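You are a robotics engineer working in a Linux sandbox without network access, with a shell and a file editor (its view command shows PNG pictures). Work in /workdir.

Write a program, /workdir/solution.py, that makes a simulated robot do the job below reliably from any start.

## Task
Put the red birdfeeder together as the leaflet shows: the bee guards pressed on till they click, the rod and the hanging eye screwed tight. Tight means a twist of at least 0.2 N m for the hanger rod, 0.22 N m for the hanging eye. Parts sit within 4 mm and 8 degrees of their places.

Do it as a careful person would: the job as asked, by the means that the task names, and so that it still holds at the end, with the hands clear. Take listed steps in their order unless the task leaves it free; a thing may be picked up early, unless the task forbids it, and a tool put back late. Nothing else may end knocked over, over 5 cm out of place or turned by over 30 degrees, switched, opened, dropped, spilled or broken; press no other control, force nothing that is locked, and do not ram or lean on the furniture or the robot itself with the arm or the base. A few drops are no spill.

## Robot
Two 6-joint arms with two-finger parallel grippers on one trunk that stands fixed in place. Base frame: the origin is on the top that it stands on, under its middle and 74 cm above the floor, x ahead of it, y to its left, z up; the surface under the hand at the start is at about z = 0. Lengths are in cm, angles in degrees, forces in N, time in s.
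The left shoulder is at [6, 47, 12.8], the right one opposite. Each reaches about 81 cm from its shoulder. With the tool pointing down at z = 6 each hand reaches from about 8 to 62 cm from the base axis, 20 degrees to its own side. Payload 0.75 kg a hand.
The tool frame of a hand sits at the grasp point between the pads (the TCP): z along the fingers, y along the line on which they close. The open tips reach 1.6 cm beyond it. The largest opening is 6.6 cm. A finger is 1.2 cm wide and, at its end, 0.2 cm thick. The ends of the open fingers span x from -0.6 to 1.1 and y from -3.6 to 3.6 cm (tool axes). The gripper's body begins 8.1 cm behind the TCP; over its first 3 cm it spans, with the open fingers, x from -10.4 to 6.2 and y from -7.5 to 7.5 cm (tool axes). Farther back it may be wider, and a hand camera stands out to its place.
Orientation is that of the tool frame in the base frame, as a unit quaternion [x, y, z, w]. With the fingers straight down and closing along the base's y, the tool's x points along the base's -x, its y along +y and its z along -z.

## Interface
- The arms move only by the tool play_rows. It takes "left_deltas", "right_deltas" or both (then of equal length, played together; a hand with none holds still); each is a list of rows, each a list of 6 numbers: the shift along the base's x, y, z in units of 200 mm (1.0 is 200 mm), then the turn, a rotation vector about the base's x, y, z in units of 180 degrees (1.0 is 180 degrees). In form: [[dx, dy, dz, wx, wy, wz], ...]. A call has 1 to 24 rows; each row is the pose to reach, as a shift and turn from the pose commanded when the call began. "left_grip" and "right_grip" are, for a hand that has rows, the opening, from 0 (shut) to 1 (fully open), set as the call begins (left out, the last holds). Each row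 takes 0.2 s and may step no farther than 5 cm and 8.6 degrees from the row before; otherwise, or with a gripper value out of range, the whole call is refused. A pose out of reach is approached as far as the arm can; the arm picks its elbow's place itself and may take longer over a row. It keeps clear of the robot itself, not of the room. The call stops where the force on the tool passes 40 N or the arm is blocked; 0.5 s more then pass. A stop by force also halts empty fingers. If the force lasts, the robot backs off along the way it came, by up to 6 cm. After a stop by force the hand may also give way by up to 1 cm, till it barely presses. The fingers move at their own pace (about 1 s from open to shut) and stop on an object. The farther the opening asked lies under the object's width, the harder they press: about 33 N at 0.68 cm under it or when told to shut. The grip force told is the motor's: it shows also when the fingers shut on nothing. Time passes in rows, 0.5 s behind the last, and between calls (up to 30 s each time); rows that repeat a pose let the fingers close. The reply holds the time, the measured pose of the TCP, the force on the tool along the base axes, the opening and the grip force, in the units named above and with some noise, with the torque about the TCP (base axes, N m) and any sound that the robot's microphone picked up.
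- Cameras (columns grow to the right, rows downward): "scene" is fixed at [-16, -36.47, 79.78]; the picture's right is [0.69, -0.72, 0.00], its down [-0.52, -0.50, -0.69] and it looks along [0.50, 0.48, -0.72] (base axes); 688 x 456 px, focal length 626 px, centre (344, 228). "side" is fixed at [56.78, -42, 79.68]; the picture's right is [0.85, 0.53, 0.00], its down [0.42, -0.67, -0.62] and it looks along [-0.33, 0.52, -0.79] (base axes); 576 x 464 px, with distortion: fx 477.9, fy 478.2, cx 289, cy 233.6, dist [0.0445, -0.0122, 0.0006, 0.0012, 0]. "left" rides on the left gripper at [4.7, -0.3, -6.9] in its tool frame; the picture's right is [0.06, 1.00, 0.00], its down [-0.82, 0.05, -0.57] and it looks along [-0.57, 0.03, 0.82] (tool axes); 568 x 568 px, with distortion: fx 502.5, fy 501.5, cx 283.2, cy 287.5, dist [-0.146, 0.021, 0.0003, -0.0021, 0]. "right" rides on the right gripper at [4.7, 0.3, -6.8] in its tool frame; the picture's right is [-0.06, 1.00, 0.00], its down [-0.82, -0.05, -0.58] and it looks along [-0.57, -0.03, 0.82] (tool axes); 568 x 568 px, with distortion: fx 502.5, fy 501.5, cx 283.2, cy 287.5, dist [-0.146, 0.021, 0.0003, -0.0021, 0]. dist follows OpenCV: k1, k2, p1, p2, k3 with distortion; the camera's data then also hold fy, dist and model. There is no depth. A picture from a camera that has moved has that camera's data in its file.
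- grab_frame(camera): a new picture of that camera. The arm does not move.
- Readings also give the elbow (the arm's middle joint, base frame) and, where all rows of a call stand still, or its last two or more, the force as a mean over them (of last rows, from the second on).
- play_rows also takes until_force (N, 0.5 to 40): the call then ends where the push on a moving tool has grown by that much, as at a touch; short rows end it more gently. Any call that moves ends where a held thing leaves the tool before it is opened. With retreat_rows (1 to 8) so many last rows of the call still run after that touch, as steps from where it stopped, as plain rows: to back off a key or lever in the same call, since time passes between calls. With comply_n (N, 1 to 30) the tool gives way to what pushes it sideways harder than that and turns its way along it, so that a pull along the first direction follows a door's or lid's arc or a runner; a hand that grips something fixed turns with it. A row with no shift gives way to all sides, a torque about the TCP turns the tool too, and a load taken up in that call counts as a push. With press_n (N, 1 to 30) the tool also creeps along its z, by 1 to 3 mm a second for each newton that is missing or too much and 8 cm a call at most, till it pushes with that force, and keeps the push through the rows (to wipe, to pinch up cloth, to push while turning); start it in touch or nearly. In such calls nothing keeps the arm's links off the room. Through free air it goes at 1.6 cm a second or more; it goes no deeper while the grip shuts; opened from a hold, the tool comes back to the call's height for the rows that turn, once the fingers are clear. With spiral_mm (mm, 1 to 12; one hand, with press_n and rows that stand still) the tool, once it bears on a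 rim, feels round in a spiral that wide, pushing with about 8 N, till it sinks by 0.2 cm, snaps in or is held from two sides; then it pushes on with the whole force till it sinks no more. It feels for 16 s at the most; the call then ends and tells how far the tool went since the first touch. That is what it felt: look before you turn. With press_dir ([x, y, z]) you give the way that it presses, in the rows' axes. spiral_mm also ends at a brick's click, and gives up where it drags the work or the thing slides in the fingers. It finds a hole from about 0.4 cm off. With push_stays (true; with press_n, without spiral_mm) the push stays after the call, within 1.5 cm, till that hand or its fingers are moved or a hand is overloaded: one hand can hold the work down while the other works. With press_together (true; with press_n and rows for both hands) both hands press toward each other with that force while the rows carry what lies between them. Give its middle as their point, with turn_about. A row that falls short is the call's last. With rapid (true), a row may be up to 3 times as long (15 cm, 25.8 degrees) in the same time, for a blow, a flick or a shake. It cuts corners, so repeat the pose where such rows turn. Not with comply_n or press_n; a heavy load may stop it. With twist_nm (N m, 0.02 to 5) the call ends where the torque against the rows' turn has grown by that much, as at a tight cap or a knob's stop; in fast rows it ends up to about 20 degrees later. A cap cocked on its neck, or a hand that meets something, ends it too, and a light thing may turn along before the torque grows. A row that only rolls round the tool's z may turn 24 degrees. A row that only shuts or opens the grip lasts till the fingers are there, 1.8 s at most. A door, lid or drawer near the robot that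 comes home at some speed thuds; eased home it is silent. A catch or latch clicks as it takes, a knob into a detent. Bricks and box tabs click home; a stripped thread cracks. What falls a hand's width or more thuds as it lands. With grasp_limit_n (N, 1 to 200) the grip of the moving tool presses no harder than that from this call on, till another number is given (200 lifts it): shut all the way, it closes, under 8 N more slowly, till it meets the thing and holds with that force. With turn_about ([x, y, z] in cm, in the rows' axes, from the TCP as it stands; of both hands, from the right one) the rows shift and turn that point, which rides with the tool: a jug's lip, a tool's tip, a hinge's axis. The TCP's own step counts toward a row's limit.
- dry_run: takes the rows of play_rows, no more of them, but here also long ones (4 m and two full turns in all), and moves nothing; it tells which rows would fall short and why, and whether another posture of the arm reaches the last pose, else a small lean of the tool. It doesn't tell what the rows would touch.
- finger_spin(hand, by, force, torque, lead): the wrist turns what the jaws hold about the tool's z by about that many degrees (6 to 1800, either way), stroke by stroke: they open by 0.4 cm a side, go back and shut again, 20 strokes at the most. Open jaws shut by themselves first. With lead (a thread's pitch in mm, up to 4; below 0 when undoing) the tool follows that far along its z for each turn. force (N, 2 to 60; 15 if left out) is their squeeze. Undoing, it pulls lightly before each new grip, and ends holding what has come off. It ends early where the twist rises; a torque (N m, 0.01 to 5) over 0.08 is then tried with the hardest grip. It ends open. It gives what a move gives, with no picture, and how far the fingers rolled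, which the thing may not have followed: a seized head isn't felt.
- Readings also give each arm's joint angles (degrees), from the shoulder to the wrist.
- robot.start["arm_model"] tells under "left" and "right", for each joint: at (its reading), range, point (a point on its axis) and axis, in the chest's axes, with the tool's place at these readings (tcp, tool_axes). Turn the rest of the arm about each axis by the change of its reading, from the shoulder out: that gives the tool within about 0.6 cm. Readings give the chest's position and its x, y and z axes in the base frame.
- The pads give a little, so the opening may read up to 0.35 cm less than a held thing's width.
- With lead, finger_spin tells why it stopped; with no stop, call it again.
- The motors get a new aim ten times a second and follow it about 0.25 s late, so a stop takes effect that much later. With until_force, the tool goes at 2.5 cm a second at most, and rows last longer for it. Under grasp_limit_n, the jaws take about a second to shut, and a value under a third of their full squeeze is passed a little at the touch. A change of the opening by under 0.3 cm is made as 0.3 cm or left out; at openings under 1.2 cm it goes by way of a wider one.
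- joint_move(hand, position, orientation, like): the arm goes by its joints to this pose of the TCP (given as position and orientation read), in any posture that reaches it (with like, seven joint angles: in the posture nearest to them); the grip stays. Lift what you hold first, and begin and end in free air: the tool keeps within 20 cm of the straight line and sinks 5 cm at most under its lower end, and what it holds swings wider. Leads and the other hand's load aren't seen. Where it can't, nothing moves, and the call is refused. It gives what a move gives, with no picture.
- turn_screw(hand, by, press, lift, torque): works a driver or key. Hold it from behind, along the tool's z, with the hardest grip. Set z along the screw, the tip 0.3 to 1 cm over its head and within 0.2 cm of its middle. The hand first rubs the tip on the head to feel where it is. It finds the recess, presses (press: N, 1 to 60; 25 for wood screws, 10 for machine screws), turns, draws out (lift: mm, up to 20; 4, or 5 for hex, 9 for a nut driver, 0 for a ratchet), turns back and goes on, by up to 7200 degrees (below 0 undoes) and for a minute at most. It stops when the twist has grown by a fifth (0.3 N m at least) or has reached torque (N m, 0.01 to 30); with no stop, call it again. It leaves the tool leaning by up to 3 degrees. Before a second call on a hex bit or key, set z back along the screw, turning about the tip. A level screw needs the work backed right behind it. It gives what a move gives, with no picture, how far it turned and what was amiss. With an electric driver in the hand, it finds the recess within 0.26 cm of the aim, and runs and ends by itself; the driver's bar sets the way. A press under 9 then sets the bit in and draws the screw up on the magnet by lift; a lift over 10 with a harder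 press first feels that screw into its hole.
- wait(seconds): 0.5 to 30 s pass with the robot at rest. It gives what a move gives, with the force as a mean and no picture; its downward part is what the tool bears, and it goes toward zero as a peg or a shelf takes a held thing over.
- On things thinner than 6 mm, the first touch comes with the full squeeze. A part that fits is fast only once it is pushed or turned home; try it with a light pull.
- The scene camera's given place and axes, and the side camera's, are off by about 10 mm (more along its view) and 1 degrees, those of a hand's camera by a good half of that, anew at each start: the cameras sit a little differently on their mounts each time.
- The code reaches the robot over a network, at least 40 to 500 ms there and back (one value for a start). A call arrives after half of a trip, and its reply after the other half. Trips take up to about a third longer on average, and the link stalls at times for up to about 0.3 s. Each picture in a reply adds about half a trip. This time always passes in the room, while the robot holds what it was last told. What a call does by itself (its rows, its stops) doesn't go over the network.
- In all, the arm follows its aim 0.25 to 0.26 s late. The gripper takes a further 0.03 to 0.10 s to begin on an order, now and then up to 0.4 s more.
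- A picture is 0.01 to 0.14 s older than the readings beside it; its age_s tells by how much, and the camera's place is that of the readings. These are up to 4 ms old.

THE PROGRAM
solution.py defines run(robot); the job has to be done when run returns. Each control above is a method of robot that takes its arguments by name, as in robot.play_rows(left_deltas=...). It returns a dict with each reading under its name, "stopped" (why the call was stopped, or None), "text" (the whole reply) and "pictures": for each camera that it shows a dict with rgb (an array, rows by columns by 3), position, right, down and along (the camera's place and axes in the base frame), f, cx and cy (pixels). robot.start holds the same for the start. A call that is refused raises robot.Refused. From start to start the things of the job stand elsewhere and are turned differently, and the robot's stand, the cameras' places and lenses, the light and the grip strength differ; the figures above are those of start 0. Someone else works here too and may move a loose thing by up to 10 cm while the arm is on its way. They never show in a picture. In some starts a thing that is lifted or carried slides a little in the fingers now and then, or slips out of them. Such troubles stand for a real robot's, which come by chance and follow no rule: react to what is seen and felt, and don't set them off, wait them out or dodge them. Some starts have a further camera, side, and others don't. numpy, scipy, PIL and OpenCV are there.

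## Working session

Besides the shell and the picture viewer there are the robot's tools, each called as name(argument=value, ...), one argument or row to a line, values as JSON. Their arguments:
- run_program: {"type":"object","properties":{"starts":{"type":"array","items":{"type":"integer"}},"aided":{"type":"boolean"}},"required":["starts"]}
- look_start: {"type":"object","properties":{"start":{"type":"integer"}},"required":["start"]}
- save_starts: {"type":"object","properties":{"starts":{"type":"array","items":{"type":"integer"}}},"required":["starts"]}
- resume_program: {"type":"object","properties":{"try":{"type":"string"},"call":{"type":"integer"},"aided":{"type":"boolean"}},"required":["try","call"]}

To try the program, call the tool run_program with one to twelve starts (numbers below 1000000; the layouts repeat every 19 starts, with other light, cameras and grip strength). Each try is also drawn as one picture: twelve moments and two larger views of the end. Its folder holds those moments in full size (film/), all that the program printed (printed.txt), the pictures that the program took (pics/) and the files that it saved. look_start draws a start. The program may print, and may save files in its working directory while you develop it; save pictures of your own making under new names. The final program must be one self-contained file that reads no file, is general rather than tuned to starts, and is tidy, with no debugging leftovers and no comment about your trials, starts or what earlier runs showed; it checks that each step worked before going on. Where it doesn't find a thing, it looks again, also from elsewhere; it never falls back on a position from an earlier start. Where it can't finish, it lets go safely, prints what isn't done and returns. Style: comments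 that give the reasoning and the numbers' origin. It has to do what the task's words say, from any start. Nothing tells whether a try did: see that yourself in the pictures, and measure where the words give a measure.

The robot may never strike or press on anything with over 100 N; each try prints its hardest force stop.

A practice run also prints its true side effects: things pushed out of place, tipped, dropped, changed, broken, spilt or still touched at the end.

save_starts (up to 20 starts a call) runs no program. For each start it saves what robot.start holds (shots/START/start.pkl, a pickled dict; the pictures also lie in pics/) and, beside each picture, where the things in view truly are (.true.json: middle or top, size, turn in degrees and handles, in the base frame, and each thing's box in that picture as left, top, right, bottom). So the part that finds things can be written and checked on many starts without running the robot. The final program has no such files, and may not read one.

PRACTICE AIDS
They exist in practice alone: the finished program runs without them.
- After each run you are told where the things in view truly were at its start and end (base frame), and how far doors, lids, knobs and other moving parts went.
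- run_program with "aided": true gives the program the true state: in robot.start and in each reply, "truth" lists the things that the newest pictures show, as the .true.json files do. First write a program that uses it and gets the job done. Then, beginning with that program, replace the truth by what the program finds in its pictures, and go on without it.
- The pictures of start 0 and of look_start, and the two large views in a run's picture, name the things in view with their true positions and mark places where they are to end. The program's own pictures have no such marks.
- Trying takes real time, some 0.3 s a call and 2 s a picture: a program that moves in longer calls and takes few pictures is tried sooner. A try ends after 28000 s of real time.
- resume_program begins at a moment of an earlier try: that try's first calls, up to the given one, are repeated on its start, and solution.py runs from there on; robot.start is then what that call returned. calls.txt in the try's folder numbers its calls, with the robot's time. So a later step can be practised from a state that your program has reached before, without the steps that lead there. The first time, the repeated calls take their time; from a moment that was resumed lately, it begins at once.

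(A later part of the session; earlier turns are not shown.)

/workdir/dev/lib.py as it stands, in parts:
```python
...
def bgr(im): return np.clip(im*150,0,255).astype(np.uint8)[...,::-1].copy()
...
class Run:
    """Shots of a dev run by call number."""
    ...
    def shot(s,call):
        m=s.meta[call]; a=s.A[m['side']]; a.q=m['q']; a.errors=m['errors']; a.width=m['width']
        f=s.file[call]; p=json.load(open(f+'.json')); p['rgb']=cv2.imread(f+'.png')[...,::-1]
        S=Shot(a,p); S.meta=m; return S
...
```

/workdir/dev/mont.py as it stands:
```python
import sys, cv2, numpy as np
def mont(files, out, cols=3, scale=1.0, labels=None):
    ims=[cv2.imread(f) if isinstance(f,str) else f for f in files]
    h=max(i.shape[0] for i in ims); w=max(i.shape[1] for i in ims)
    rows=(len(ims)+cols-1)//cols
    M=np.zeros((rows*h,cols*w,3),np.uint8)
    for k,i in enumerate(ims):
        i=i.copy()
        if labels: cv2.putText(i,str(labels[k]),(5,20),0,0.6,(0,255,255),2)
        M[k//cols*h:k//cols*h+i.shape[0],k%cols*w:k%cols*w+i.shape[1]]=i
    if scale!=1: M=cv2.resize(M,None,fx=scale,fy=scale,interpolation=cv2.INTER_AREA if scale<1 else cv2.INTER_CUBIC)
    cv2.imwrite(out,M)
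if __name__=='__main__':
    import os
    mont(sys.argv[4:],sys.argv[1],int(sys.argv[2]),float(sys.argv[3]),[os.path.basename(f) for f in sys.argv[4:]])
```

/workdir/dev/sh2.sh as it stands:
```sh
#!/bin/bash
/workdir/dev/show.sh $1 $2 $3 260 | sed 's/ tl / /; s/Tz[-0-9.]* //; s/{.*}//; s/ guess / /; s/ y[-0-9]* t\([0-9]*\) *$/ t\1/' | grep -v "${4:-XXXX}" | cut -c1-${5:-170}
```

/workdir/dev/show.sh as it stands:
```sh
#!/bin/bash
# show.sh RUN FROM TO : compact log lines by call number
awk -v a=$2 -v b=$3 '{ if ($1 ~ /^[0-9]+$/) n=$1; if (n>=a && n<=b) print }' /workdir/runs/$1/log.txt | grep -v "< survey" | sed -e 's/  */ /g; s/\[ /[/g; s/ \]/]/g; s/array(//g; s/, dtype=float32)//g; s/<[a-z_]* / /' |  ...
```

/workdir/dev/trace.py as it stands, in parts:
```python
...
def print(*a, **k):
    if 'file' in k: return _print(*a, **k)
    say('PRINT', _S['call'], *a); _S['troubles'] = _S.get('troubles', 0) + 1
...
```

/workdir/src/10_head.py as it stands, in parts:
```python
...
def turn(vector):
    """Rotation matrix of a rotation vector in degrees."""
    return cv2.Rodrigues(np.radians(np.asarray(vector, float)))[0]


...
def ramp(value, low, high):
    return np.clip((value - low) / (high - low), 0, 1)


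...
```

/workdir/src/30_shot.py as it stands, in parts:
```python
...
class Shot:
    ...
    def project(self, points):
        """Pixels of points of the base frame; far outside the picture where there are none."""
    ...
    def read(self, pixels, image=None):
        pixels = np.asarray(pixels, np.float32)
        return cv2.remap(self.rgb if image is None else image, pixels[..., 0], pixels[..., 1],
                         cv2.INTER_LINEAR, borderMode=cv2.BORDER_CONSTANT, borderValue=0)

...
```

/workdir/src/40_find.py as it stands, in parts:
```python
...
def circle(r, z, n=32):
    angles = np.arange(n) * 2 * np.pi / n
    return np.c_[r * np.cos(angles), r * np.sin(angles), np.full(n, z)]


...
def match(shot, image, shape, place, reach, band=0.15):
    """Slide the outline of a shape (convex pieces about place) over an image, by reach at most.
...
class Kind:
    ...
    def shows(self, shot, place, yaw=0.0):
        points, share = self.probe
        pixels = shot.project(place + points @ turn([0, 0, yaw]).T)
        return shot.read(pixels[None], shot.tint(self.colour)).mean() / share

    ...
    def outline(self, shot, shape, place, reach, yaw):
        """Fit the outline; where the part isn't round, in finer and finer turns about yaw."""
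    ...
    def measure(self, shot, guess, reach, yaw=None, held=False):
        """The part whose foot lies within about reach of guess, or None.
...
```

View /tmp/a.png

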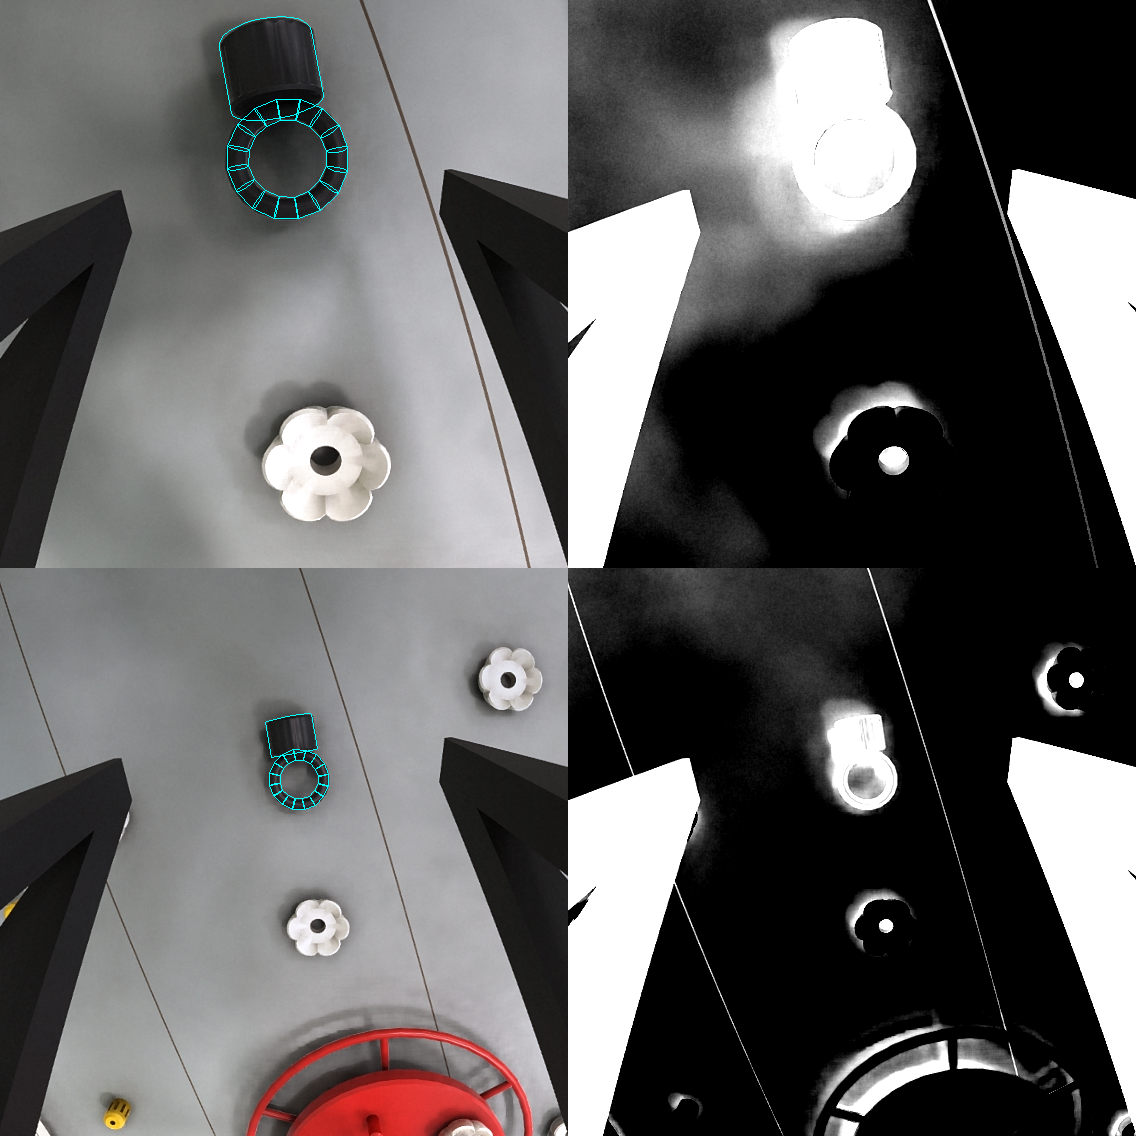

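```bash
cd /workdir/dev && cat > t41.py <<'E'
from lib import *
import lib
G=vars(lib)
def alt(rgb,lo,hi):
    m=rgb.max(-1)
    return ramp(-np.log(m+0.02),lo,hi)*ramp(np.ptp(rgb,axis=-1)/(m+0.1),0.45,0.25)
for n in (21,22,23,26,28,30):
    r=Run(f'018_start{n}')
    for c,m in r.meta.items():
        for (k,guess,reach,yaw,held) in m.get('meas',[]):
            if 'EYE' not in k: continue
            K=G[k]; S=r.shot(c); out=[]
            for v in (None,(0.1,1.3),(0.1,1.7)):
                S.tints={} if v is None else {'black':alt(S.rgb,*v).astype(np.float32)}
                p,st,y=K.outline(S,K.body[0],guess,reach,yaw)
                out.append('%s %.2f y%.0f pr%.2f'%((p-guess)[:2],st,y-yaw,K.shows(S,p,y)))
            pts=S.project(p+K.probe[0]@turn([0,0,y]).T)
            print(n,c,k[:5],int(held),' | '.join(out),'lum %.2f'%np.median(S.read(pts[None]).max(-1)))
E
python3 t41.py | awk 'NR<=14 || NR%3==0'
```

```text
21 300 LYING 0 [0.07 0.02] 0.44 y0 pr2.36 | [0.07 0.01] 0.58 y0 pr2.03 | [0.07 0.01] 0.46 y0 pr1.70 lum 0.27
21 307 LYING 1 [0.04 0.  ] 0.27 y3 pr2.50 | [ 0.05 -0.01] 0.41 y3 pr2.42 | [ 0.05 -0.03] 0.37 y0 pr2.35 lum 0.11
21 318 LYING 0 [-0.16 -0.07] 0.52 y3 pr2.49 | [-0.15 -0.07] 0.55 y3 pr2.29 | [-0.15 -0.08] 0.43 y3 pr1.98 lum 0.24
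21 323 LYING 1 [-0.16 -0.06] 0.36 y3 pr2.44 | [-0.15 -0.06] 0.40 y3 pr2.04 | [-0.15 -0.06] 0.35 y3 pr1.76 lum 0.26
21 335 EYE 0 [-0.25  0.08] 0.67 y3 pr1.80 | [-0.26  0.08] 0.73 y4 pr1.67 | [-0.26  0.08] 0.57 y4 pr1.37 lum 0.23
21 341 EYE 1 [-0.01  0.03] 0.38 y0 pr1.81 | [-0.01  0.02] 0.44 y0 pr1.65 | [-0.02  0.02] 0.38 y0 pr1.51 lum 0.16
21 344 EYE 1 [0.05 0.02] 0.64 y0 pr1.82 | [0.03 0.03] 0.61 y0 pr1.76 | [0.02 0.03] 0.55 y0 pr1.61 lum 0.11
21 356 EYE 1 [0.07 0.  ] 0.60 y0 pr1.82 | [0.05 0.02] 0.61 y0 pr1.78 | [0.05 0.02] 0.55 y0 pr1.63 lum 0.10
21 364 EYE 1 [ 0.05 -0.01] 0.64 y0 pr1.82 | [0.04 0.01] 0.62 y0 pr1.77 | [0.03 0.01] 0.55 y0 pr1.63 lum 0.10
21 375 EYE 1 [-0.03 -0.1 ] 0.82 y0 pr1.82 | [-0.05 -0.09] 0.79 y0 pr1.73 | [-0.05 -0.09] 0.70 y0 pr1.54 lum 0.19
21 388 EYE 1 [ 0.04 -0.02] 0.82 y0 pr1.81 | [ 0.03 -0.01] 0.79 y0 pr1.74 | [ 0.02 -0.02] 0.71 y3 pr1.56 lum 0.17
21 395 EYE 1 [ 0.11 -0.01] 0.81 y0 pr1.82 | [ 0.09 -0.  ] 0.78 y0 pr1.73 | [0.09 0.  ] 0.70 y0 pr1.58 lum 0.17
21 403 EYE 1 [ 0.   -0.06] 0.81 y0 pr1.82 | [-0.01 -0.06] 0.78 y0 pr1.75 | [-0.02 -0.06] 0.70 y3 pr1.56 lum 0.18
21 410 EYE 1 [ 0.08 -0.05] 0.82 y0 pr1.82 | [ 0.06 -0.05] 0.79 y0 pr1.76 | [ 0.06 -0.05] 0.72 y3 pr1.57 lum 0.17
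21 418 EYE 1 [-0.03 -0.03] 0.82 y0 pr1.82 | [-0.04 -0.02] 0.80 y0 pr1.76 | [-0.05 -0.02] 0.72 y0 pr1.62 lum 0.16
22 298 EYE 0 [ 0.13 -0.33] 0.73 y4 pr1.75 | [ 0.15 -0.33] 0.67 y4 pr1.46 | [ 0.15 -0.33] 0.53 y4 pr1.16 lum 0.27
22 326 EYE 1 [0.84 0.73] 0.64 y-3 pr1.82 | [0.82 0.7 ] 0.47 y4 pr1.70 | [-0.28  1.12] 0.26 y10 pr1.30 lum 0.27
22 365 EYE 1 [0.07 0.  ] 0.85 y0 pr1.82 | [0.06 0.01] 0.80 y0 pr1.66 | [0.05 0.02] 0.68 y0 pr1.48 lum 0.18
23 255 LYING 0 [-0.04 -0.11] 0.40 y0 pr2.49 | [-0.04 -0.11] 0.57 y0 pr2.09 | [-0.04 -0.11] 0.46 y0 pr1.80 lum 0.27
23 282 LYING 1 [-0.08 -0.15] 0.30 y3 pr2.44 | [-0.07 -0.15] 0.33 y3 pr2.06 | [-0.07 -0.15] 0.28 y3 pr1.73 lum 0.28
23 304 EYE 1 [-0.01 -0.02] 0.67 y0 pr1.82 | [-0.02 -0.01] 0.61 y0 pr1.76 | [-0.02  0.  ] 0.54 y0 pr1.64 lum 0.10
23 341 EYE 1 [-0.05  0.1 ] 0.87 y0 pr1.82 | [-0.07  0.11] 0.81 y0 pr1.73 | [-0.07  0.12] 0.71 y0 pr1.59 lum 0.14
23 374 EYE 1 [-0. -0.] 0.88 y0 pr1.82 | [-0.02  0.  ] 0.81 y3 pr1.69 | [-0.03  0.01] 0.71 y3 pr1.53 lum 0.16
26 283 EYE 0 [-0.11 -0.29] 0.52 y3 pr1.80 | [-0.09 -0.28] 0.62 y3 pr1.66 | [-0.09 -0.27] 0.55 y3 pr1.44 lum 0.23
26 306 EYE 1 [ 0.02 -0.08] 0.89 y0 pr1.80 | [ 0.01 -0.07] 0.85 y0 pr1.71 | [ 0.01 -0.06] 0.75 y0 pr1.60 lum 0.14
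26 334 EYE 1 [ 0.03 -0.  ] 0.90 y0 pr1.81 | [0.02 0.  ] 0.86 y0 pr1.70 | [0.02 0.01] 0.76 y0 pr1.58 lum 0.14
28 424 LYING 0 [-0.08  0.08] 0.73 y0 pr2.25 | [-0.08  0.08] 0.67 y0 pr1.90 | [-0.08  0.08] 0.52 y0 pr1.52 lum 0.30
28 448 EYE 1 [0.02 0.07] 0.42 y0 pr1.82 | [0.03 0.08] 0.50 y0 pr1.76 | [0.02 0.07] 0.47 y0 pr1.60 lum 0.18
28 475 EYE 1 [-0.06  0.01] 0.88 y0 pr1.82 | [-0.07  0.02] 0.85 y0 pr1.78 | [-0.08  0.03] 0.78 y0 pr1.66 lum 0.14
28 503 EYE 1 [-0.15  0.09] 0.88 y0 pr1.82 | [-0.16  0.1 ] 0.84 y0 pr1.78 | [-0.16  0.1 ] 0.77 y0 pr1.67 lum 0.13
30 291 LYING 0 [-0.06  0.01] 0.24 y0 pr2.50 | [-0.04  0.  ] 0.45 y0 pr2.45 | [-0.05 -0.  ] 0.44 y0 pr2.28 lum 0.17
```

```bash
cd /workdir && dev/sh2.sh 018_start21 84 140 "XXX" 175 | grep -v "^ MEAS.*regard"
```

```text
 85 147 l lift [24.6 -10.53 3.83] [1.5 -8.1] y-75 F [-0.7 0.4 -2.1] w3.23 foot [24.59 -10.54 1.86] T[25.2 -10.4 1.8] t0
> sight 85 left [37.88 13.83 -0.] lean8
 86 150 l travel [39.57 13.05 10.34] [5.8 -5.7] y-45 F [2.6 -3.1 -0.4] w3.23 foot [39.59 13.06 8.36] T[40.1 13.3 8.3] t1
 MEAS 87 sight flower held [39.6 13.02 8.36] -> [0.01 -0.01] held:0.61 T[40.1 13.3 8.3] t1
 MEAS 87 sight peg [37.88 13.83 -0.] -> [0. 0.01] hole:0.55,0.91 probe:1000.00 T[33.8 16.2 0.] t0
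> insert 87 left [37.88 13.84 5.4] lean8
 88 152 l approach [37.85 13.72 8.87] [6.9 -6.8] y-45 F [2.9 -2.7 0.5] w3.23 foot [37.91 13.69 6.9] T[38.4 13.9 6.8] t2
 89 153 l sink [37.72 13.81 7.97] [6.3 -6.2] y-45 F [-0.2 0.3 -0.6] w3.23 foot [37.76 13.8 5.99] T[38.2 14. 5.9] t1
 90 154 l aim [37.83 13.81 7.93] [6.6 -6.] y-45 F [0.7 0.2 0.4] w3.23 foot [37.88 13.81 5.96] T[38.3 14.1 5.9] t2
 91 156 l sink [37.74 13.92 6.53] [5.5 -5.] y-45 F [0.4 -0.2 1.7] w3.23 foot [37.75 13.96 4.56] T[38.2 14.2 4.5] t1
 92 157 l sink [37.64 14. 5.82] [4.8 -4.2] y-45 F [-1.9 2.7 5.6] w3.23 foot [37.63 14.07 3.85] T[38.1 14.3 3.8] t2
 insert True
 93 158 l grip [37.66 14.07 5.49] [4.6 -3.8] y-45 F [1.2 1.3 2.5] w5.42 foot [37.64 14.15 3.52] T[38.1 14.2 3.8] t0
 94 160 l release [37.21 14.29 10.69] [4.7 -4.4] y-45 F [1.4 0.6 -1.4] w5.42 
> inspect 94 left
 95 162 l travel [33.02 16.92 19.03] [-10.7 11.2] y-45 F [-2.6 4.4 -1.3] w6.60 
 MEAS 96 inspect stud [33.34 15.94 -0.] -> [-0.21 -0.01] body:0.73 probe:3.33 T[33.7 16.3 0.] t0
 inspect ([1, 0, 0, 0, 0]), [('pegs', [0.73, -0. , -0. , 0.03, -0.01], [0., 0., 0., 0., 0.], [0.37, 0.26, 0.19, 0.2 , 0.27])])
STEP 8 fit_on_peg call 96 clock 162.1
> pick 96 left bee guard[50.46 3.87 -0.] lean16
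 97 165 l travel [49.06 4.73 7.04] [10.5 -10.8] y-45 F [-4.6 5. -0.7] w6.60 
 MEAS 99 pick bee guard [50.46 3.87 -0.] -> [-0.04 0.03] body:0.95 hole:0.64,0.97 probe:2.86 T[50.9 4.2 0.] t0
 100 168 l approach [50.33 3.93 3.61] [11.8 -11.3] y-45 F [-4.2 4.2 -0.3] w3.60 
 101 169 l sink [50.39 3.9 3.07] [11.6 -11.2] y-45 F [-5. 4.5 -0.7] w3.60 
 102 170 l sink [50.35 3.9 2.75] [11.5 -11.2] y-46 F [-3.4 2. 0.6] w3.60 
 103 172 l grip [50.52 3.95 2.75] [11.9 -11.1] y-46 F [-0.6 -0.6 2.7] w1.34 
 MEAS 104 pick bee guard held [50.42 3.9 -0.] -> [0.1 0.05] held:0.96 T[51. 4.3 0.] t0
 105 174 l lift [50.21 4.17 3.73] [10.8 -10.3] y-46 F [-0.5 0.6 -2.8] w1.34 foot [50.14 4.26 0.99] T[50.7 4.5 0.9] t1
> sight 105 left [37.67 13.83 -0.] lean16
 106 176 l travel [38.32 13.86 11.02] [11.5 -11.3] y-45 F [1.7 -2.1 0.2] w1.34 foot [38.27 13.89 8.28] T[38.8 14.1 8.2] t1
 MEAS 107 sight bee guard held [38.29 13.84 8.27] -> [0.02 0.01] held:0.95 T[38.7 14.1 8.2] t1
 MEAS 107 sight peg [37.67 13.83 -0.] -> [0.06 -0.03] hole:0.68,0.95 probe:852.54 T[33.7 16.3 0.] t0
> insert 107 left [37.73 13.79 5.4] lean16
 108 178 l approach [37.78 13.71 9.47] [12.1 -12.3] y-45 F [2.5 -1.8 -0.4] w1.34 foot [37.77 13.71 6.73] T[38.2 14. 6.7] t1
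 109 179 l sink [37.75 13.67 9.14] [12.1 -12.1] y-45 F [1.4 -0.8 1.7] w1.34 foot [37.74 13.67 6.4] T[38.2 13.9 6.4] t1
 110 180 l sink [37.71 13.71 8.65] [11.7 -11.7] y-45 F [0.4 -1. 1.1] w1.34 foot [37.68 13.72 5.91] T[38.1 14. 5.8] t1
 111 181 l aim [37.66 13.71 8.51] [11.6 -11.6] y-45 F [-0.9 1. 0.3] w1.34 foot [37.62 13.74 5.77] T[38.1 14. 5.7] t1
 112 182 l aim [37.78 13.74 8.49] [11.7 -11.6] y-46 F [-0.1 -0.8 0.5] w1.34 foot [37.76 13.77 5.75] T[38.2 14. 5.7] t0
 113 183 l sink [37.75 13.76 8.14] [11.5 -11.2] y-45 F [-3.2 4.7 12.4] w1.34 foot [37.72 13.81 5.4] T[38.2 14. 5.4] t1
 insert False
 114 184 l sink [37.71 13.8 8.13] [11.4 -11.] y-46 F [2.2 -1.4 -0.8] w1.34 foot [37.67 13.86 5.39] T[38.1 14.1 5.3] t1
 115 186 l sink [37.72 13.75 8.5] [11.7 -11.4] y-45 F [2. -2.2 -0.7] w1.34 foot [37.69 13.79 5.76] T[38.1 14. 5.7] t0
 116 187 l sink [37.84 13.82 8.91] [12.3 -11.5] y-45 F [2.2 -1.4 -0.5] w1.34 foot [37.84 13.85 6.17] T[38.3 14.1 6.1] t0
> sight 116 left [37.67 13.83 -0.] lean16
 117 188 l travel [38.02 13.81 11.19] [11. -11.8] y-45 F [-0.4 -0.8 0.9] w1.34 foot [37.96 13.83 8.45] T[38.4 14.1 8.4] t1
 MEAS 118 sight bee guard held [37.97 13.76 8.37] -> [0.02 0.02] held:0.92 T[38.4 14.1 8.3] t1
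 MEAS 118 sight peg [37.67 13.83 -0.] -> [0.05 -0.04] hole:0.69,0.92 probe:819.04 T[33.7 16.3 0.] t0
> insert 118 left [37.72 13.78 5.4] lean16
 119 190 l approach [37.91 13.72 9.36] [12. -12.] y-45 F [0.6 -0.5 0.7] w1.34 foot [37.89 13.72 6.62] T[38.3 14. 6.6] t1
 120 191 l sink [37.83 13.79 8.51] [11.8 -11.4] y-45 F [-0.5 -0.9 1.7] w1.34 foot [37.8 13.83 5.77] T[38.3 14.1 5.7] t0
 121 192 l aim [37.81 13.78 8.45] [11.8 -11.2] y-45 F [0.6 0.4 1.4] w1.34 foot [37.78 13.82 5.71] T[38.2 14.1 5.7] t0
 122 193 l aim [37.7 13.71 8.38] [11.5 -11.6] y-45 F [0.3 -0.8 0.7] w1.34 foot [37.66 13.73 5.64] T[38.1 13.9 5.6] t1
 123 194 l aim [37.67 13.85 8.21] [11.4 -11.1] y-45 F [-1. 1.6 0.7] w1.34 foot [37.62 13.9 5.47] T[38.1 14.1 5.4] t1
 124 195 l aim [37.76 13.75 8.25] [11.7 -11.3] y-45 F [-1.1 -0.5 1.] w1.34 foot [37.72 13.79 5.51] T[38.2 14. 5.5] t1
 125 196 l sink [37.85 13.72 8.18] [11.7 -11.3] y-45 F [-3.4 4.9 12.] w1.34 foot [37.81 13.75 5.43] T[38.3 14. 5.4] t1
 insert False
 126 197 l sink [37.79 13.74 8.14] [11.6 -11.1] y-45 F [0.5 -0.4 -0.6] w1.34 foot [37.75 13.79 5.4] T[38.2 14. 5.4] t1
 127 199 l sink [37.87 13.62 8.73] [12.2 -11.9] y-45 F [2.3 -3.6 -0.5] w1.34 foot [37.86 13.62 5.99] T[38.3 13.9 5.9] t0
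> sight 127 left [37.67 13.83 -0.] lean16
 128 200 l travel [38.05 13.83 11.11] [11.3 -11.5] y-45 F [-0.2 -0.3 0.9] w1.34 foot [38. 13.86 8.37] T[38.5 14.1 8.3] t1
 MEAS 129 sight bee guard held [38.03 13.87 8.21] -> [0.03 0.01] held:0.96 T[38.5 14.1 8.2] t1
 MEAS 129 sight peg [37.67 13.83 -0.] -> [0.17 -0.1] hole:0.72,0.95 probe:764.26 T[33.7 16.3 0.] t0
> insert 129 left [37.84 13.73 5.4] lean16
 130 202 l approach [37.95 13.7 9.37] [12.3 -11.9] y-45 F [0.8 -0.5 1.2] w1.34 foot [37.95 13.71 6.63] T[38.4 14. 6.6] t0
 131 203 l sink [37.94 13.74 8.55] [11.9 -11.3] y-45 F [0.3 -0.2 1.2] w1.34 foot [37.91 13.77 5.8] T[38.4 14. 5.8] t1
 132 204 l aim [37.83 13.63 8.51] [11.6 -11.7] y-45 F [0.4 0.1 1.8] w1.34 foot [37.78 13.64 5.77] T[38.3 13.9 5.7] t1
 133 205 l aim [37.84 13.73 8.31] [11.5 -11.1] y-45 F [-0.9 1.4 0.4] w1.34 foot [37.8 13.78 5.57] T[38.3 14. 5.5] t1
 134 206 l aim [37.95 13.65 8.35] [11.9 -11.4] y-45 F [1.1 0.4 0.9] w1.34 foot [37.93 13.68 5.61] T[38.4 13.9 5.6] t0
 135 207 l sink [37.94 13.63 8.22] [11.7 -11.4] y-45 F [-3. 2.7 11.4] w1.34 foot [37.91 13.67 5.48] T[38.4 13.9 5.5] t1
 insert False
 136 208 l sink [37.94 13.62 8.23] [11.7 -11.4] y-45 F [1.4 -1.1 -0.2] w1.34 foot [37.91 13.66 5.49] T[38.4 13.9 5.4] t1
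 137 210 l sink [37.96 13.6 8.49] [11.9 -11.6] y-45 F [3.1 -3.1 -0.5] w1.34 foot [37.93 13.63 5.75] T[38.4 13.9 5.7] t0
 138 210 l sink [37.86 13.67 8.66] [11.8 -11.4] y-45 F [1.3 -0.4 -1.] w1.34 foot [37.83 13.7 5.92] T[38.3 13.9 5.9] t1
PRINT 138 Trouble: the bee guard doesn't go on.
> recover 138
 139 212 l grip [37.85 13.65 8.68] [11.9 -11.5] y-45 F [1.6 -0.3 -2.] w1.34 foot [37.82 13.68 5.94] T[38.3 13.9 5.9] t1
 140 213 l recover [37.9 13.58 10.38] [12.2 -11.9] y-45 F [0.9 0.3 -2.3] w1.34 foot [37.89 13.59 7.63] T[38.3 13.8 7.6] t0
> put 141 left [46. 10. 0.] lean16
```

```bash
cd /workdir/dev && cat > t42.py <<'E'
from lib import *
import lib
G=vars(lib)
r=Run(sys.argv[1]); ims=[]
for c in map(int,sys.argv[2:]):
    S=r.shot(c); im=cv2.resize(bgr(S.rgb),None,fx=2,fy=2,interpolation=cv2.INTER_CUBIC)
    for (k,guess,reach,yaw,held) in r.meta[c].get('meas',[]):
        K=G[k]; p=K.measure(S,guess,reach,yaw,held)
        pl=p.place if p else guess
        shape=([circle(*K.hole[:2])] if K.hole else [])+(K.body[0] if K.body else [])
        for piece in shape:
            px=S.project(pl+piece@turn([0,0,p.yaw if p else yaw or 0]).T)*2+0.5
            cv2.polylines(im,[cv2.convexHull((px*8).astype(np.int32))],True,(255,255,0) if p else (255,0,255),1,cv2.LINE_AA,3)
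    ims.append(im[0:760,318:818])
cv2.imwrite('/tmp/a.png',np.hstack(ims))
E
python3 t42.py 018_start21 104 107 129; dev=1; cd ..; dev/sh2.sh 018_start21 140 175 "travel\|lift\|release" 175 | grep -v "^ MEAS.*regard"
```

```text
 140 213 l recover [37.9 13.58 10.38] [12.2 -11.9] y-45 F [0.9 0.3 -2.3] w1.34 foot [37.89 13.59 7.63] T[38.3 13.8 7.6] t0
> put 141 left [46. 10. 0.] lean16
 143 217 l approach [46.32 9.71 3.93] [5. -16.1] y-75 F [0.2 -1. 0.3] w1.34 foot [46.33 9.73 1.18] T[46.8 10. 1.2] t0
 144 218 l sink [46.24 9.74 3.42] [4.7 -16.1] y-75 F [0.1 0. 1.2] w1.34 foot [46.24 9.77 0.68] T[46.7 10. 0.7] t0
 145 219 l sink [46.09 9.85 2.76] [4.1 -15.6] y-75 F [-0.4 2.3 4.8] w1.34 foot [46.06 9.9 0.02] T[46.5 10.2 0.] t1
 146 221 l grip [46.05 9.87 2.44] [3.9 -15.4] y-75 F [0. 0.5 1.4] w3.54 foot [46.02 9.93 -0.3] T[46.6 10.1 0.] t0
> inspect 147 left
 MEAS 149 inspect stud [33.14 15.94 -0.] -> [0.1 0.02] body:0.79 probe:3.33 T[33.7 16.3 0.] t0
 inspect ([1, 0, 0, 0, 0]), [('pegs', [0.74, -0.01, -0. , 0.04, -0.01], [0., 0., 0., 0., 0.], [0.36, 0.34, 0.3 , 0.24, 0.24])])
> pick 149 left bee guard[31.33 -5.03 0.] lean8
 MEAS 152 pick bee guard [31.33 -5.03 0.] -> [0.05 0.03] body:0.93 hole:0.73,0.98 probe:2.86 T[31.9 -4.8 0.] t0
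 153 231 l approach [31.35 -5.19 3.88] [4.4 -8.1] y-60 F [-0.3 -1.1 1.7] w3.60 
 154 232 l sink [31.25 -4.92 2.8] [4. -7.2] y-60 F [-0.1 1. 1.4] w3.60 
 155 233 l aim [31.36 -4.88 2.43] [4.1 -6.7] y-60 F [-2.7 4.4 0.6] w3.60 
 156 234 l aim [31.52 -5.12 2.39] [4.4 -7.5] y-60 F [-0.7 0.4 1.1] w3.60 
 157 235 l sink [31.57 -5.2 2.43] [4.6 -7.6] y-60 F [2.5 -3.3 -0.8] w3.60 
 158 236 l grip [31.59 -5.18 2.46] [4.7 -7.7] y-60 F [2.8 -6.7 0.4] w1.39 
 MEAS 159 pick bee guard held [31.38 -4.99 0.] -> [0.1 0.02] held:0.89 T[32. -4.7 0.] t0
> sight 160 left [37.73 13.77 -0.] lean8
 MEAS 162 sight bee guard held [38.6 13.46 8.27] -> [0.01 -0.01] held:0.93 T[39. 13.7 8.3] t1
 MEAS 162 sight peg [37.73 13.77 -0.] -> [0.05 -0.03] hole:0.61,0.97 probe:994.79 T[33.7 16.3 0.] t0
> insert 162 left [37.78 13.74 5.4] lean8
 163 242 l approach [38.1 13.35 9.28] [6.7 -6.9] y-45 F [2.6 -3. -0.2] w1.39 foot [37.93 13.53 6.85] T[38.4 13.8 6.8] t1
 164 243 l sink [38.04 13.4 8.59] [6.4 -6.5] y-45 F [0.7 0.3 2.2] w1.39 foot [37.84 13.6 6.15] T[38.3 13.8 6.1] t0
 165 245 l sink [37.9 13.56 7.16] [5.1 -5.1] y-45 F [-2.3 2.6 6.3] w1.39 foot [37.65 13.82 4.73] T[38.1 14.1 4.7] t2
 insert True
 166 246 l grip [37.9 13.57 6.77] [4.7 -4.8] y-45 F [1. -0.9 0.7] w3.60 foot [37.63 13.85 4.35] T[38.1 14. 4.8] t0
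> inspect 167 left
 MEAS 169 inspect stud [33.24 15.96 -0.] -> [-0.06 -0.05] body:0.77 probe:3.33 T[33.7 16.3 0.] t0
 inspect ([2, 0, 0, 0, 0]), [('pegs', [0.62, -0. , -0. , 0.02, -0.01], [1., 0., 0., 0., 0.], [-0.1 , 0.27, 0.26, 0.29, 0.34])])
STEP 13 press_guard call 169 clock 250.2
 MEAS 171 press_guard bee guard [37.68 13.72 4.7] -> [-0.01 0.03] body:0.92 hole:0.76,0.95 probe:2.86 T[38.1 14. 4.8] t0
 172 255 l approach [37.91 13.46 9.12] [1. -0.9] y-45 F [0.6 -0.8 2.] w0.00 
 173 256 l sink [37.88 13.51 8.48] [0.6 -0.5] y-45 F [0.3 -0.2 1.] w0.00 
 174 257 l sink [37.86 13.54 8.04] [0.3 -0.1] y-45 F [-0.7 0.6 6.7] w0.00 
 175 259 l push [37.82 13.51 8.01] [0.2 -0.3] y-45 F [1.2 -0.9 15.3] w0.00 
```

View /tmp/a.png

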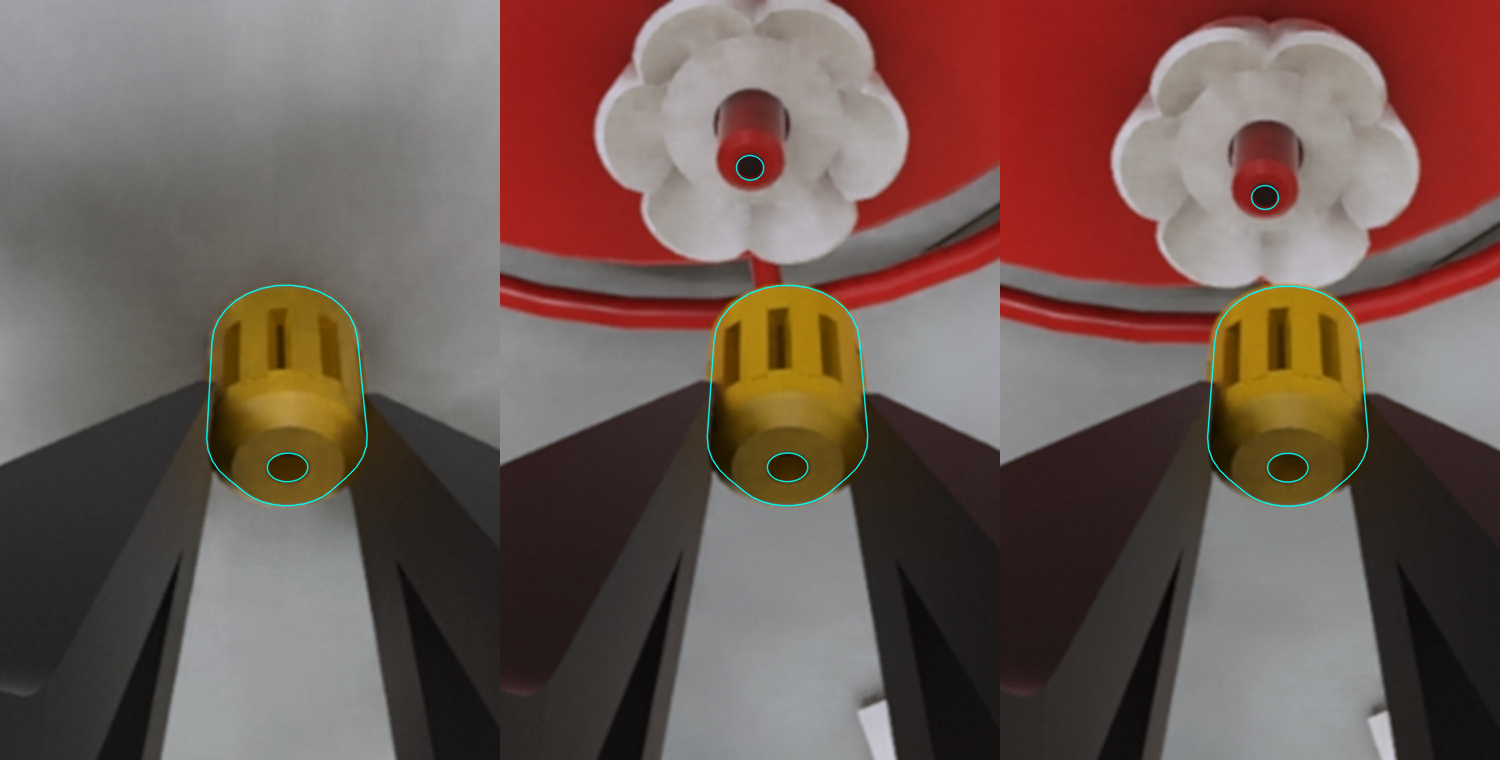

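```bash
cd /workdir/dev && cat > ins.py <<'E'
import re,sys,glob,numpy as np
np.set_printoptions(precision=2,suppress=True)
TOP={'cover':6.85,'flower':5.4,'bee guard':5.4,'rod':6.85,'moat':16.5,'eye':16.5}
def vec(s): return np.array([float(x) for x in s.split()])
rows=[]
for run in sys.argv[1:]:
  for d in sorted(glob.glob(f'/workdir/runs/{run}_start*')):
    L=open(d+'/log.txt').read().split('\n'); kind=None
    for i,l in enumerate(L):
        m=re.match(r'\s*MEAS \d+ sight<\w+ (.*?) held guess .*-> (None|\[.*?\])',l)
        if m: kind=m[1]; slide=vec(m[2][1:-1]) if m[2]!='None' else None
        m=re.match(r'> insert (\d+) (\w+) \[(.*?)\] lean(\S+)',l)
        if m:
            T=vec(m[3]); seq=[]; j=i+1
            while j<len(L) and not L[j].startswith(('< insert','PRINT','END')):
                mm=re.match(r'\s+(\d+) \d+ \w (\S+) \[.*?\] tl \[.*?\] y(\S+) F \[(.*?)\].*foot \[(.*?)\] T\[(.*?)\] y\S+ t(\d+)',L[j])
                if mm: seq.append((mm[2],float(mm[3]),vec(mm[4]),vec(mm[5]),vec(mm[6]),int(mm[7])))
                j+=1
            ok=L[j].endswith('True')
            k=max(n for n,s in enumerate(seq) if 'approach' in s[0] or 'aim' in s[0])
            if k+1>=len(seq): continue
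            a,b=seq[k][3],seq[k+1][3]
            s=np.clip((a[2]-T[2])/max(a[2]-b[2],1e-3),0,1); c=a+(b-a)*s
            y=np.radians(seq[k][1]); Rm=np.array([[np.cos(y),np.sin(y)],[-np.sin(y),np.cos(y)]])
            rows.append((kind,d[-11:].replace('_start','/'),m[1],int(float(m[4])),'ok ' if ok else 'MISS',Rm@(c-T)[:2],Rm@slide,'z %.2f>%.2f'%(a[2]-T[2],b[2]-T[2]),'t%d'%seq[k][5],'n%d'%sum('aim' in s[0][:3] for s in seq)))
for r in sorted(rows,key=lambda r:r[0]): print(*r)
E
python3 ins.py 017 018
```

```text
bee guard 017/19 99 16 ok  [-0.13  0.  ] [-0.03  0.01] z 0.12>-0.09 t1 n5
bee guard 017/19 143 16 ok  [0.05 0.04] [-0.02  0.01] z 0.36>-0.19 t1 n3
bee guard 017/20 139 0 ok  [0.08 0.1 ] [ 0.01 -0.01] z 0.47>-0.02 t0 n1
bee guard 017/24 113 16 ok  [-0.04 -0.07] [-0.05  0.04] z -0.04>-0.11 t0 n1
bee guard 017/27 79 8 ok  [-0.09  0.02] [-0.    0.01] z 0.14>-0.20 t1 n5
bee guard 017/29 119 8 ok  [0.11 0.13] [0.03 0.02] z 0.23>0.23 t0 n1
bee guard 018/21 107 16 MISS [-0.02  0.01] [0.01 0.02] z 0.35>0.00 t0 n2
bee guard 018/21 118 16 MISS [0.08 0.04] [0.   0.03] z 0.11>0.03 t1 n4
bee guard 018/21 129 16 MISS [0.09 0.01] [0.01 0.03] z 0.21>0.08 t0 n3
bee guard 018/21 162 8 ok  [-0.01 -0.05] [ 0.01 -0.  ] z 0.75>-0.67 t0 n0
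bee guard 018/22 140 0 ok  [-0.03  0.01] [ 0.04 -0.02] z 0.55>-0.65 t1 n2
bee guard 018/23 111 0 ok  [-0.05 -0.01] [ 0.04 -0.01] z 0.69>-0.63 t1 n1
bee guard 018/26 115 0 ok  [-0.08  0.01] [-0.01 -0.01] z 0.26>-0.40 t1 n5
bee guard 018/28 183 8 MISS [ 0.15 -0.06] [0.02 0.  ] z 0.55>0.20 t1 n3
bee guard 018/28 194 8 MISS [-0.03 -0.07] [-0.03 -0.01] z 0.52>0.07 t1 n3
bee guard 018/28 206 8 ok  [-0.02  0.07] [-0.04  0.01] z 0.49>0.03 t1 n3
bee guard 018/30 119 0 ok  [0.09 0.13] [ 0.01 -0.01] z 0.40>-0.08 t1 n1
cover 017/19 51 0 ok  [ 0.07 -0.02] [-0.04 -0.04] z 0.54>-0.76 t1 n3
cover 017/20 93 8 ok  [ 0.16 -0.02] [0.02 0.01] z 0.54>-0.51 t1 n3
cover 017/24 61 0 ok  [-0.05 -0.03] [ 0.04 -0.01] z 0.53>-0.66 t1 n3
cover 017/27 52 0 ok  [-0.04  0.01] [-0.04 -0.03] z 0.68>-0.72 t1 n4
cover 017/29 60 0 ok  [0.01 0.04] [0.01 0.02] z 0.60>-0.72 t1 n2
cover 018/21 51 0 ok  [ 0.01 -0.05] [0.05 0.01] z 0.58>-0.88 t0 n3
cover 018/22 89 0 ok  [ 0.   -0.07] [-0.05  0.03] z 0.54>-0.77 t1 n1
cover 018/23 60 0 ok  [-0.08 -0.07] [0.   0.02] z 0.60>-0.82 t1 n2
cover 018/26 62 0 ok  [0.14 0.02] [0.03 0.04] z 0.54>-0.60 t0 n3
cover 018/28 63 0 ok  [0.06 0.03] [ 0.02 -0.04] z 0.44>-0.88 t1 n5
cover 018/30 68 0 ok  [0.   0.02] [-0.02  0.01] z 0.47>-0.51 t1 n3
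eye 018/21 344 0 MISS [0.05 0.05] [0.02 0.05] z 0.21>-0.08 t1 n5
eye 018/21 356 0 MISS [ 0.04 -0.02] [0.05 0.05] z 0.52>-0.12 t1 n1
eye 018/21 364 0 ok  [ 0.   -0.01] [0.04 0.03] z 0.52>-0.83 t2 n1
eye 018/22 309 0 ok  [-0.16 -0.05] [0.02 0.01] z 0.45>-0.75 t1 n5
eye 018/23 304 0 ok  [ 0.02 -0.01] [ 0.01 -0.02] z 0.16>-0.47 t1 n1
eye 018/26 293 0 ok  [-0.04 -0.05] [0.03 0.01] z 0.43>-0.88 t1 n2
eye 018/28 451 0 ok  [-0.05  0.02] [ 0.   -0.04] z 0.45>-0.73 t1 n2
flower 017/19 78 -24 ok  [-0.05  0.01] [-0.   -0.04] z 0.56>-0.31 t1 n0
flower 017/20 117 0 ok  [ 0.03 -0.02] [0.03 0.01] z 0.53>-0.78 t1 n2
flower 017/24 87 16 ok  [-0.01  0.08] [ 0.02 -0.01] z 0.49>-0.21 t1 n2
flower 017/29 85 8 MISS [-0.03 -0.03] [0.03 0.02] z 0.61>-0.03 t1 n1
flower 017/29 92 8 ok  [-0.06 -0.02] [-0.    0.02] z 0.53>-0.10 t1 n4
flower 018/21 87 8 ok  [-0.06 -0.02] [ 0.01 -0.  ] z 0.56>-0.84 t2 n1
flower 018/22 113 0 ok  [-0.04 -0.13] [-0.    0.01] z 0.43>-0.57 t1 n5
flower 018/23 84 8 ok  [ 0.06 -0.06] [-0.03  0.01] z 0.15>-0.11 t1 n4
flower 018/26 91 0 ok  [0.02 0.08] [ 0.02 -0.01] z 0.76>-0.62 t2 n1
flower 018/28 94 16 MISS [ 0.18 -0.06] [0.12 0.02] z 0.41>0.14 t2 n3
flower 018/28 106 16 MISS [0.05 0.01] [0.11 0.01] z 0.11>0.11 t2 n3
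flower 018/28 145 8 MISS [0.42 0.03] [0.02 0.01] z 0.39>0.07 t0 n4
flower 018/28 158 8 ok  [-0.04  0.05] [-0.07  0.  ] z 0.55>-0.40 t10 n1
flower 018/30 96 0 ok  [0.02 0.04] [ 0.02 -0.01] z 0.68>-0.68 t1 n3
moat 018/21 287 0 ok  [-0.01 -0.02] [-0.04  0.04] z 0.36>-0.90 t1 n1
moat 018/22 265 8 ok  [-0.04  0.06] [0. 0.] z 0.40>-0.35 t1 n1
moat 018/23 244 0 ok  [0.01 0.03] [-0.08 -0.01] z 0.35>-0.87 t1 n0
moat 018/26 241 0 MISS [0.06 0.04] [-0.03  0.08] z 0.41>-0.13 t2 n4
moat 018/26 252 0 ok  [0.   0.01] [-0.03  0.09] z 0.55>-0.78 t2 n1
moat 018/28 380 0 MISS [0.05 0.05] [0.07 0.06] z 0.49>-0.24 t3 n0
moat 018/28 410 0 ok  [-0.05 -0.05] [-0.03 -0.03] z 0.44>-0.93 t2 n1
moat 018/30 264 0 MISS [0.1  0.03] [0.04 0.01] z 0.34>0.04 t2 n4
moat 018/30 276 0 ok  [ 0.01 -0.04] [0.08 0.03] z 0.63>-0.90 t2 n2
rod 017/19 194 0 ok  [-0.03 -0.02] [-0.05  0.04] z 0.57>-0.80 t2 n0
rod 017/24 161 0 ok  [-0.01 -0.04] [-0.07  0.06] z 0.51>-0.73 t1 n1
rod 017/27 129 0 ok  [-0.07  0.01] [-0.04  0.03] z 0.59>-0.71 t2 n0
rod 017/29 146 0 ok  [-0.02  0.06] [-0.01  0.05] z 0.21>-0.28 t1 n0
rod 018/21 191 0 MISS [0.18 0.04] [-0.1  0. ] z 0.39>0.04 t2 n3
rod 018/21 202 0 ok  [-0.06  0.01] [-0.03 -0.01] z 0.47>-0.69 t0 n1
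rod 018/22 175 0 ok  [0.01 0.01] [-0.1  -0.02] z 0.40>-0.64 t1 n2
rod 018/23 141 0 MISS [ 0.22 -0.03] [-0.03  0.02] z 0.51>0.04 t1 n3
rod 018/23 153 0 ok  [ 0.01 -0.05] [0.01 0.01] z 0.45>-0.70 t1 n1
rod 018/26 155 0 ok  [-0.   -0.01] [-0.04 -0.03] z 0.60>-0.75 t1 n0
rod 018/28 244 0 MISS [0.15 0.01] [0.02 0.02] z 0.65>-0.03 t2 n3
rod 018/28 255 0 ok  [-0.07 -0.04] [0.05 0.01] z 0.66>-0.58 t2 n1
rod 018/30 174 0 ok  [-0.05  0.  ] [-0.04 -0.01] z 0.47>-0.70 t2 n4
```

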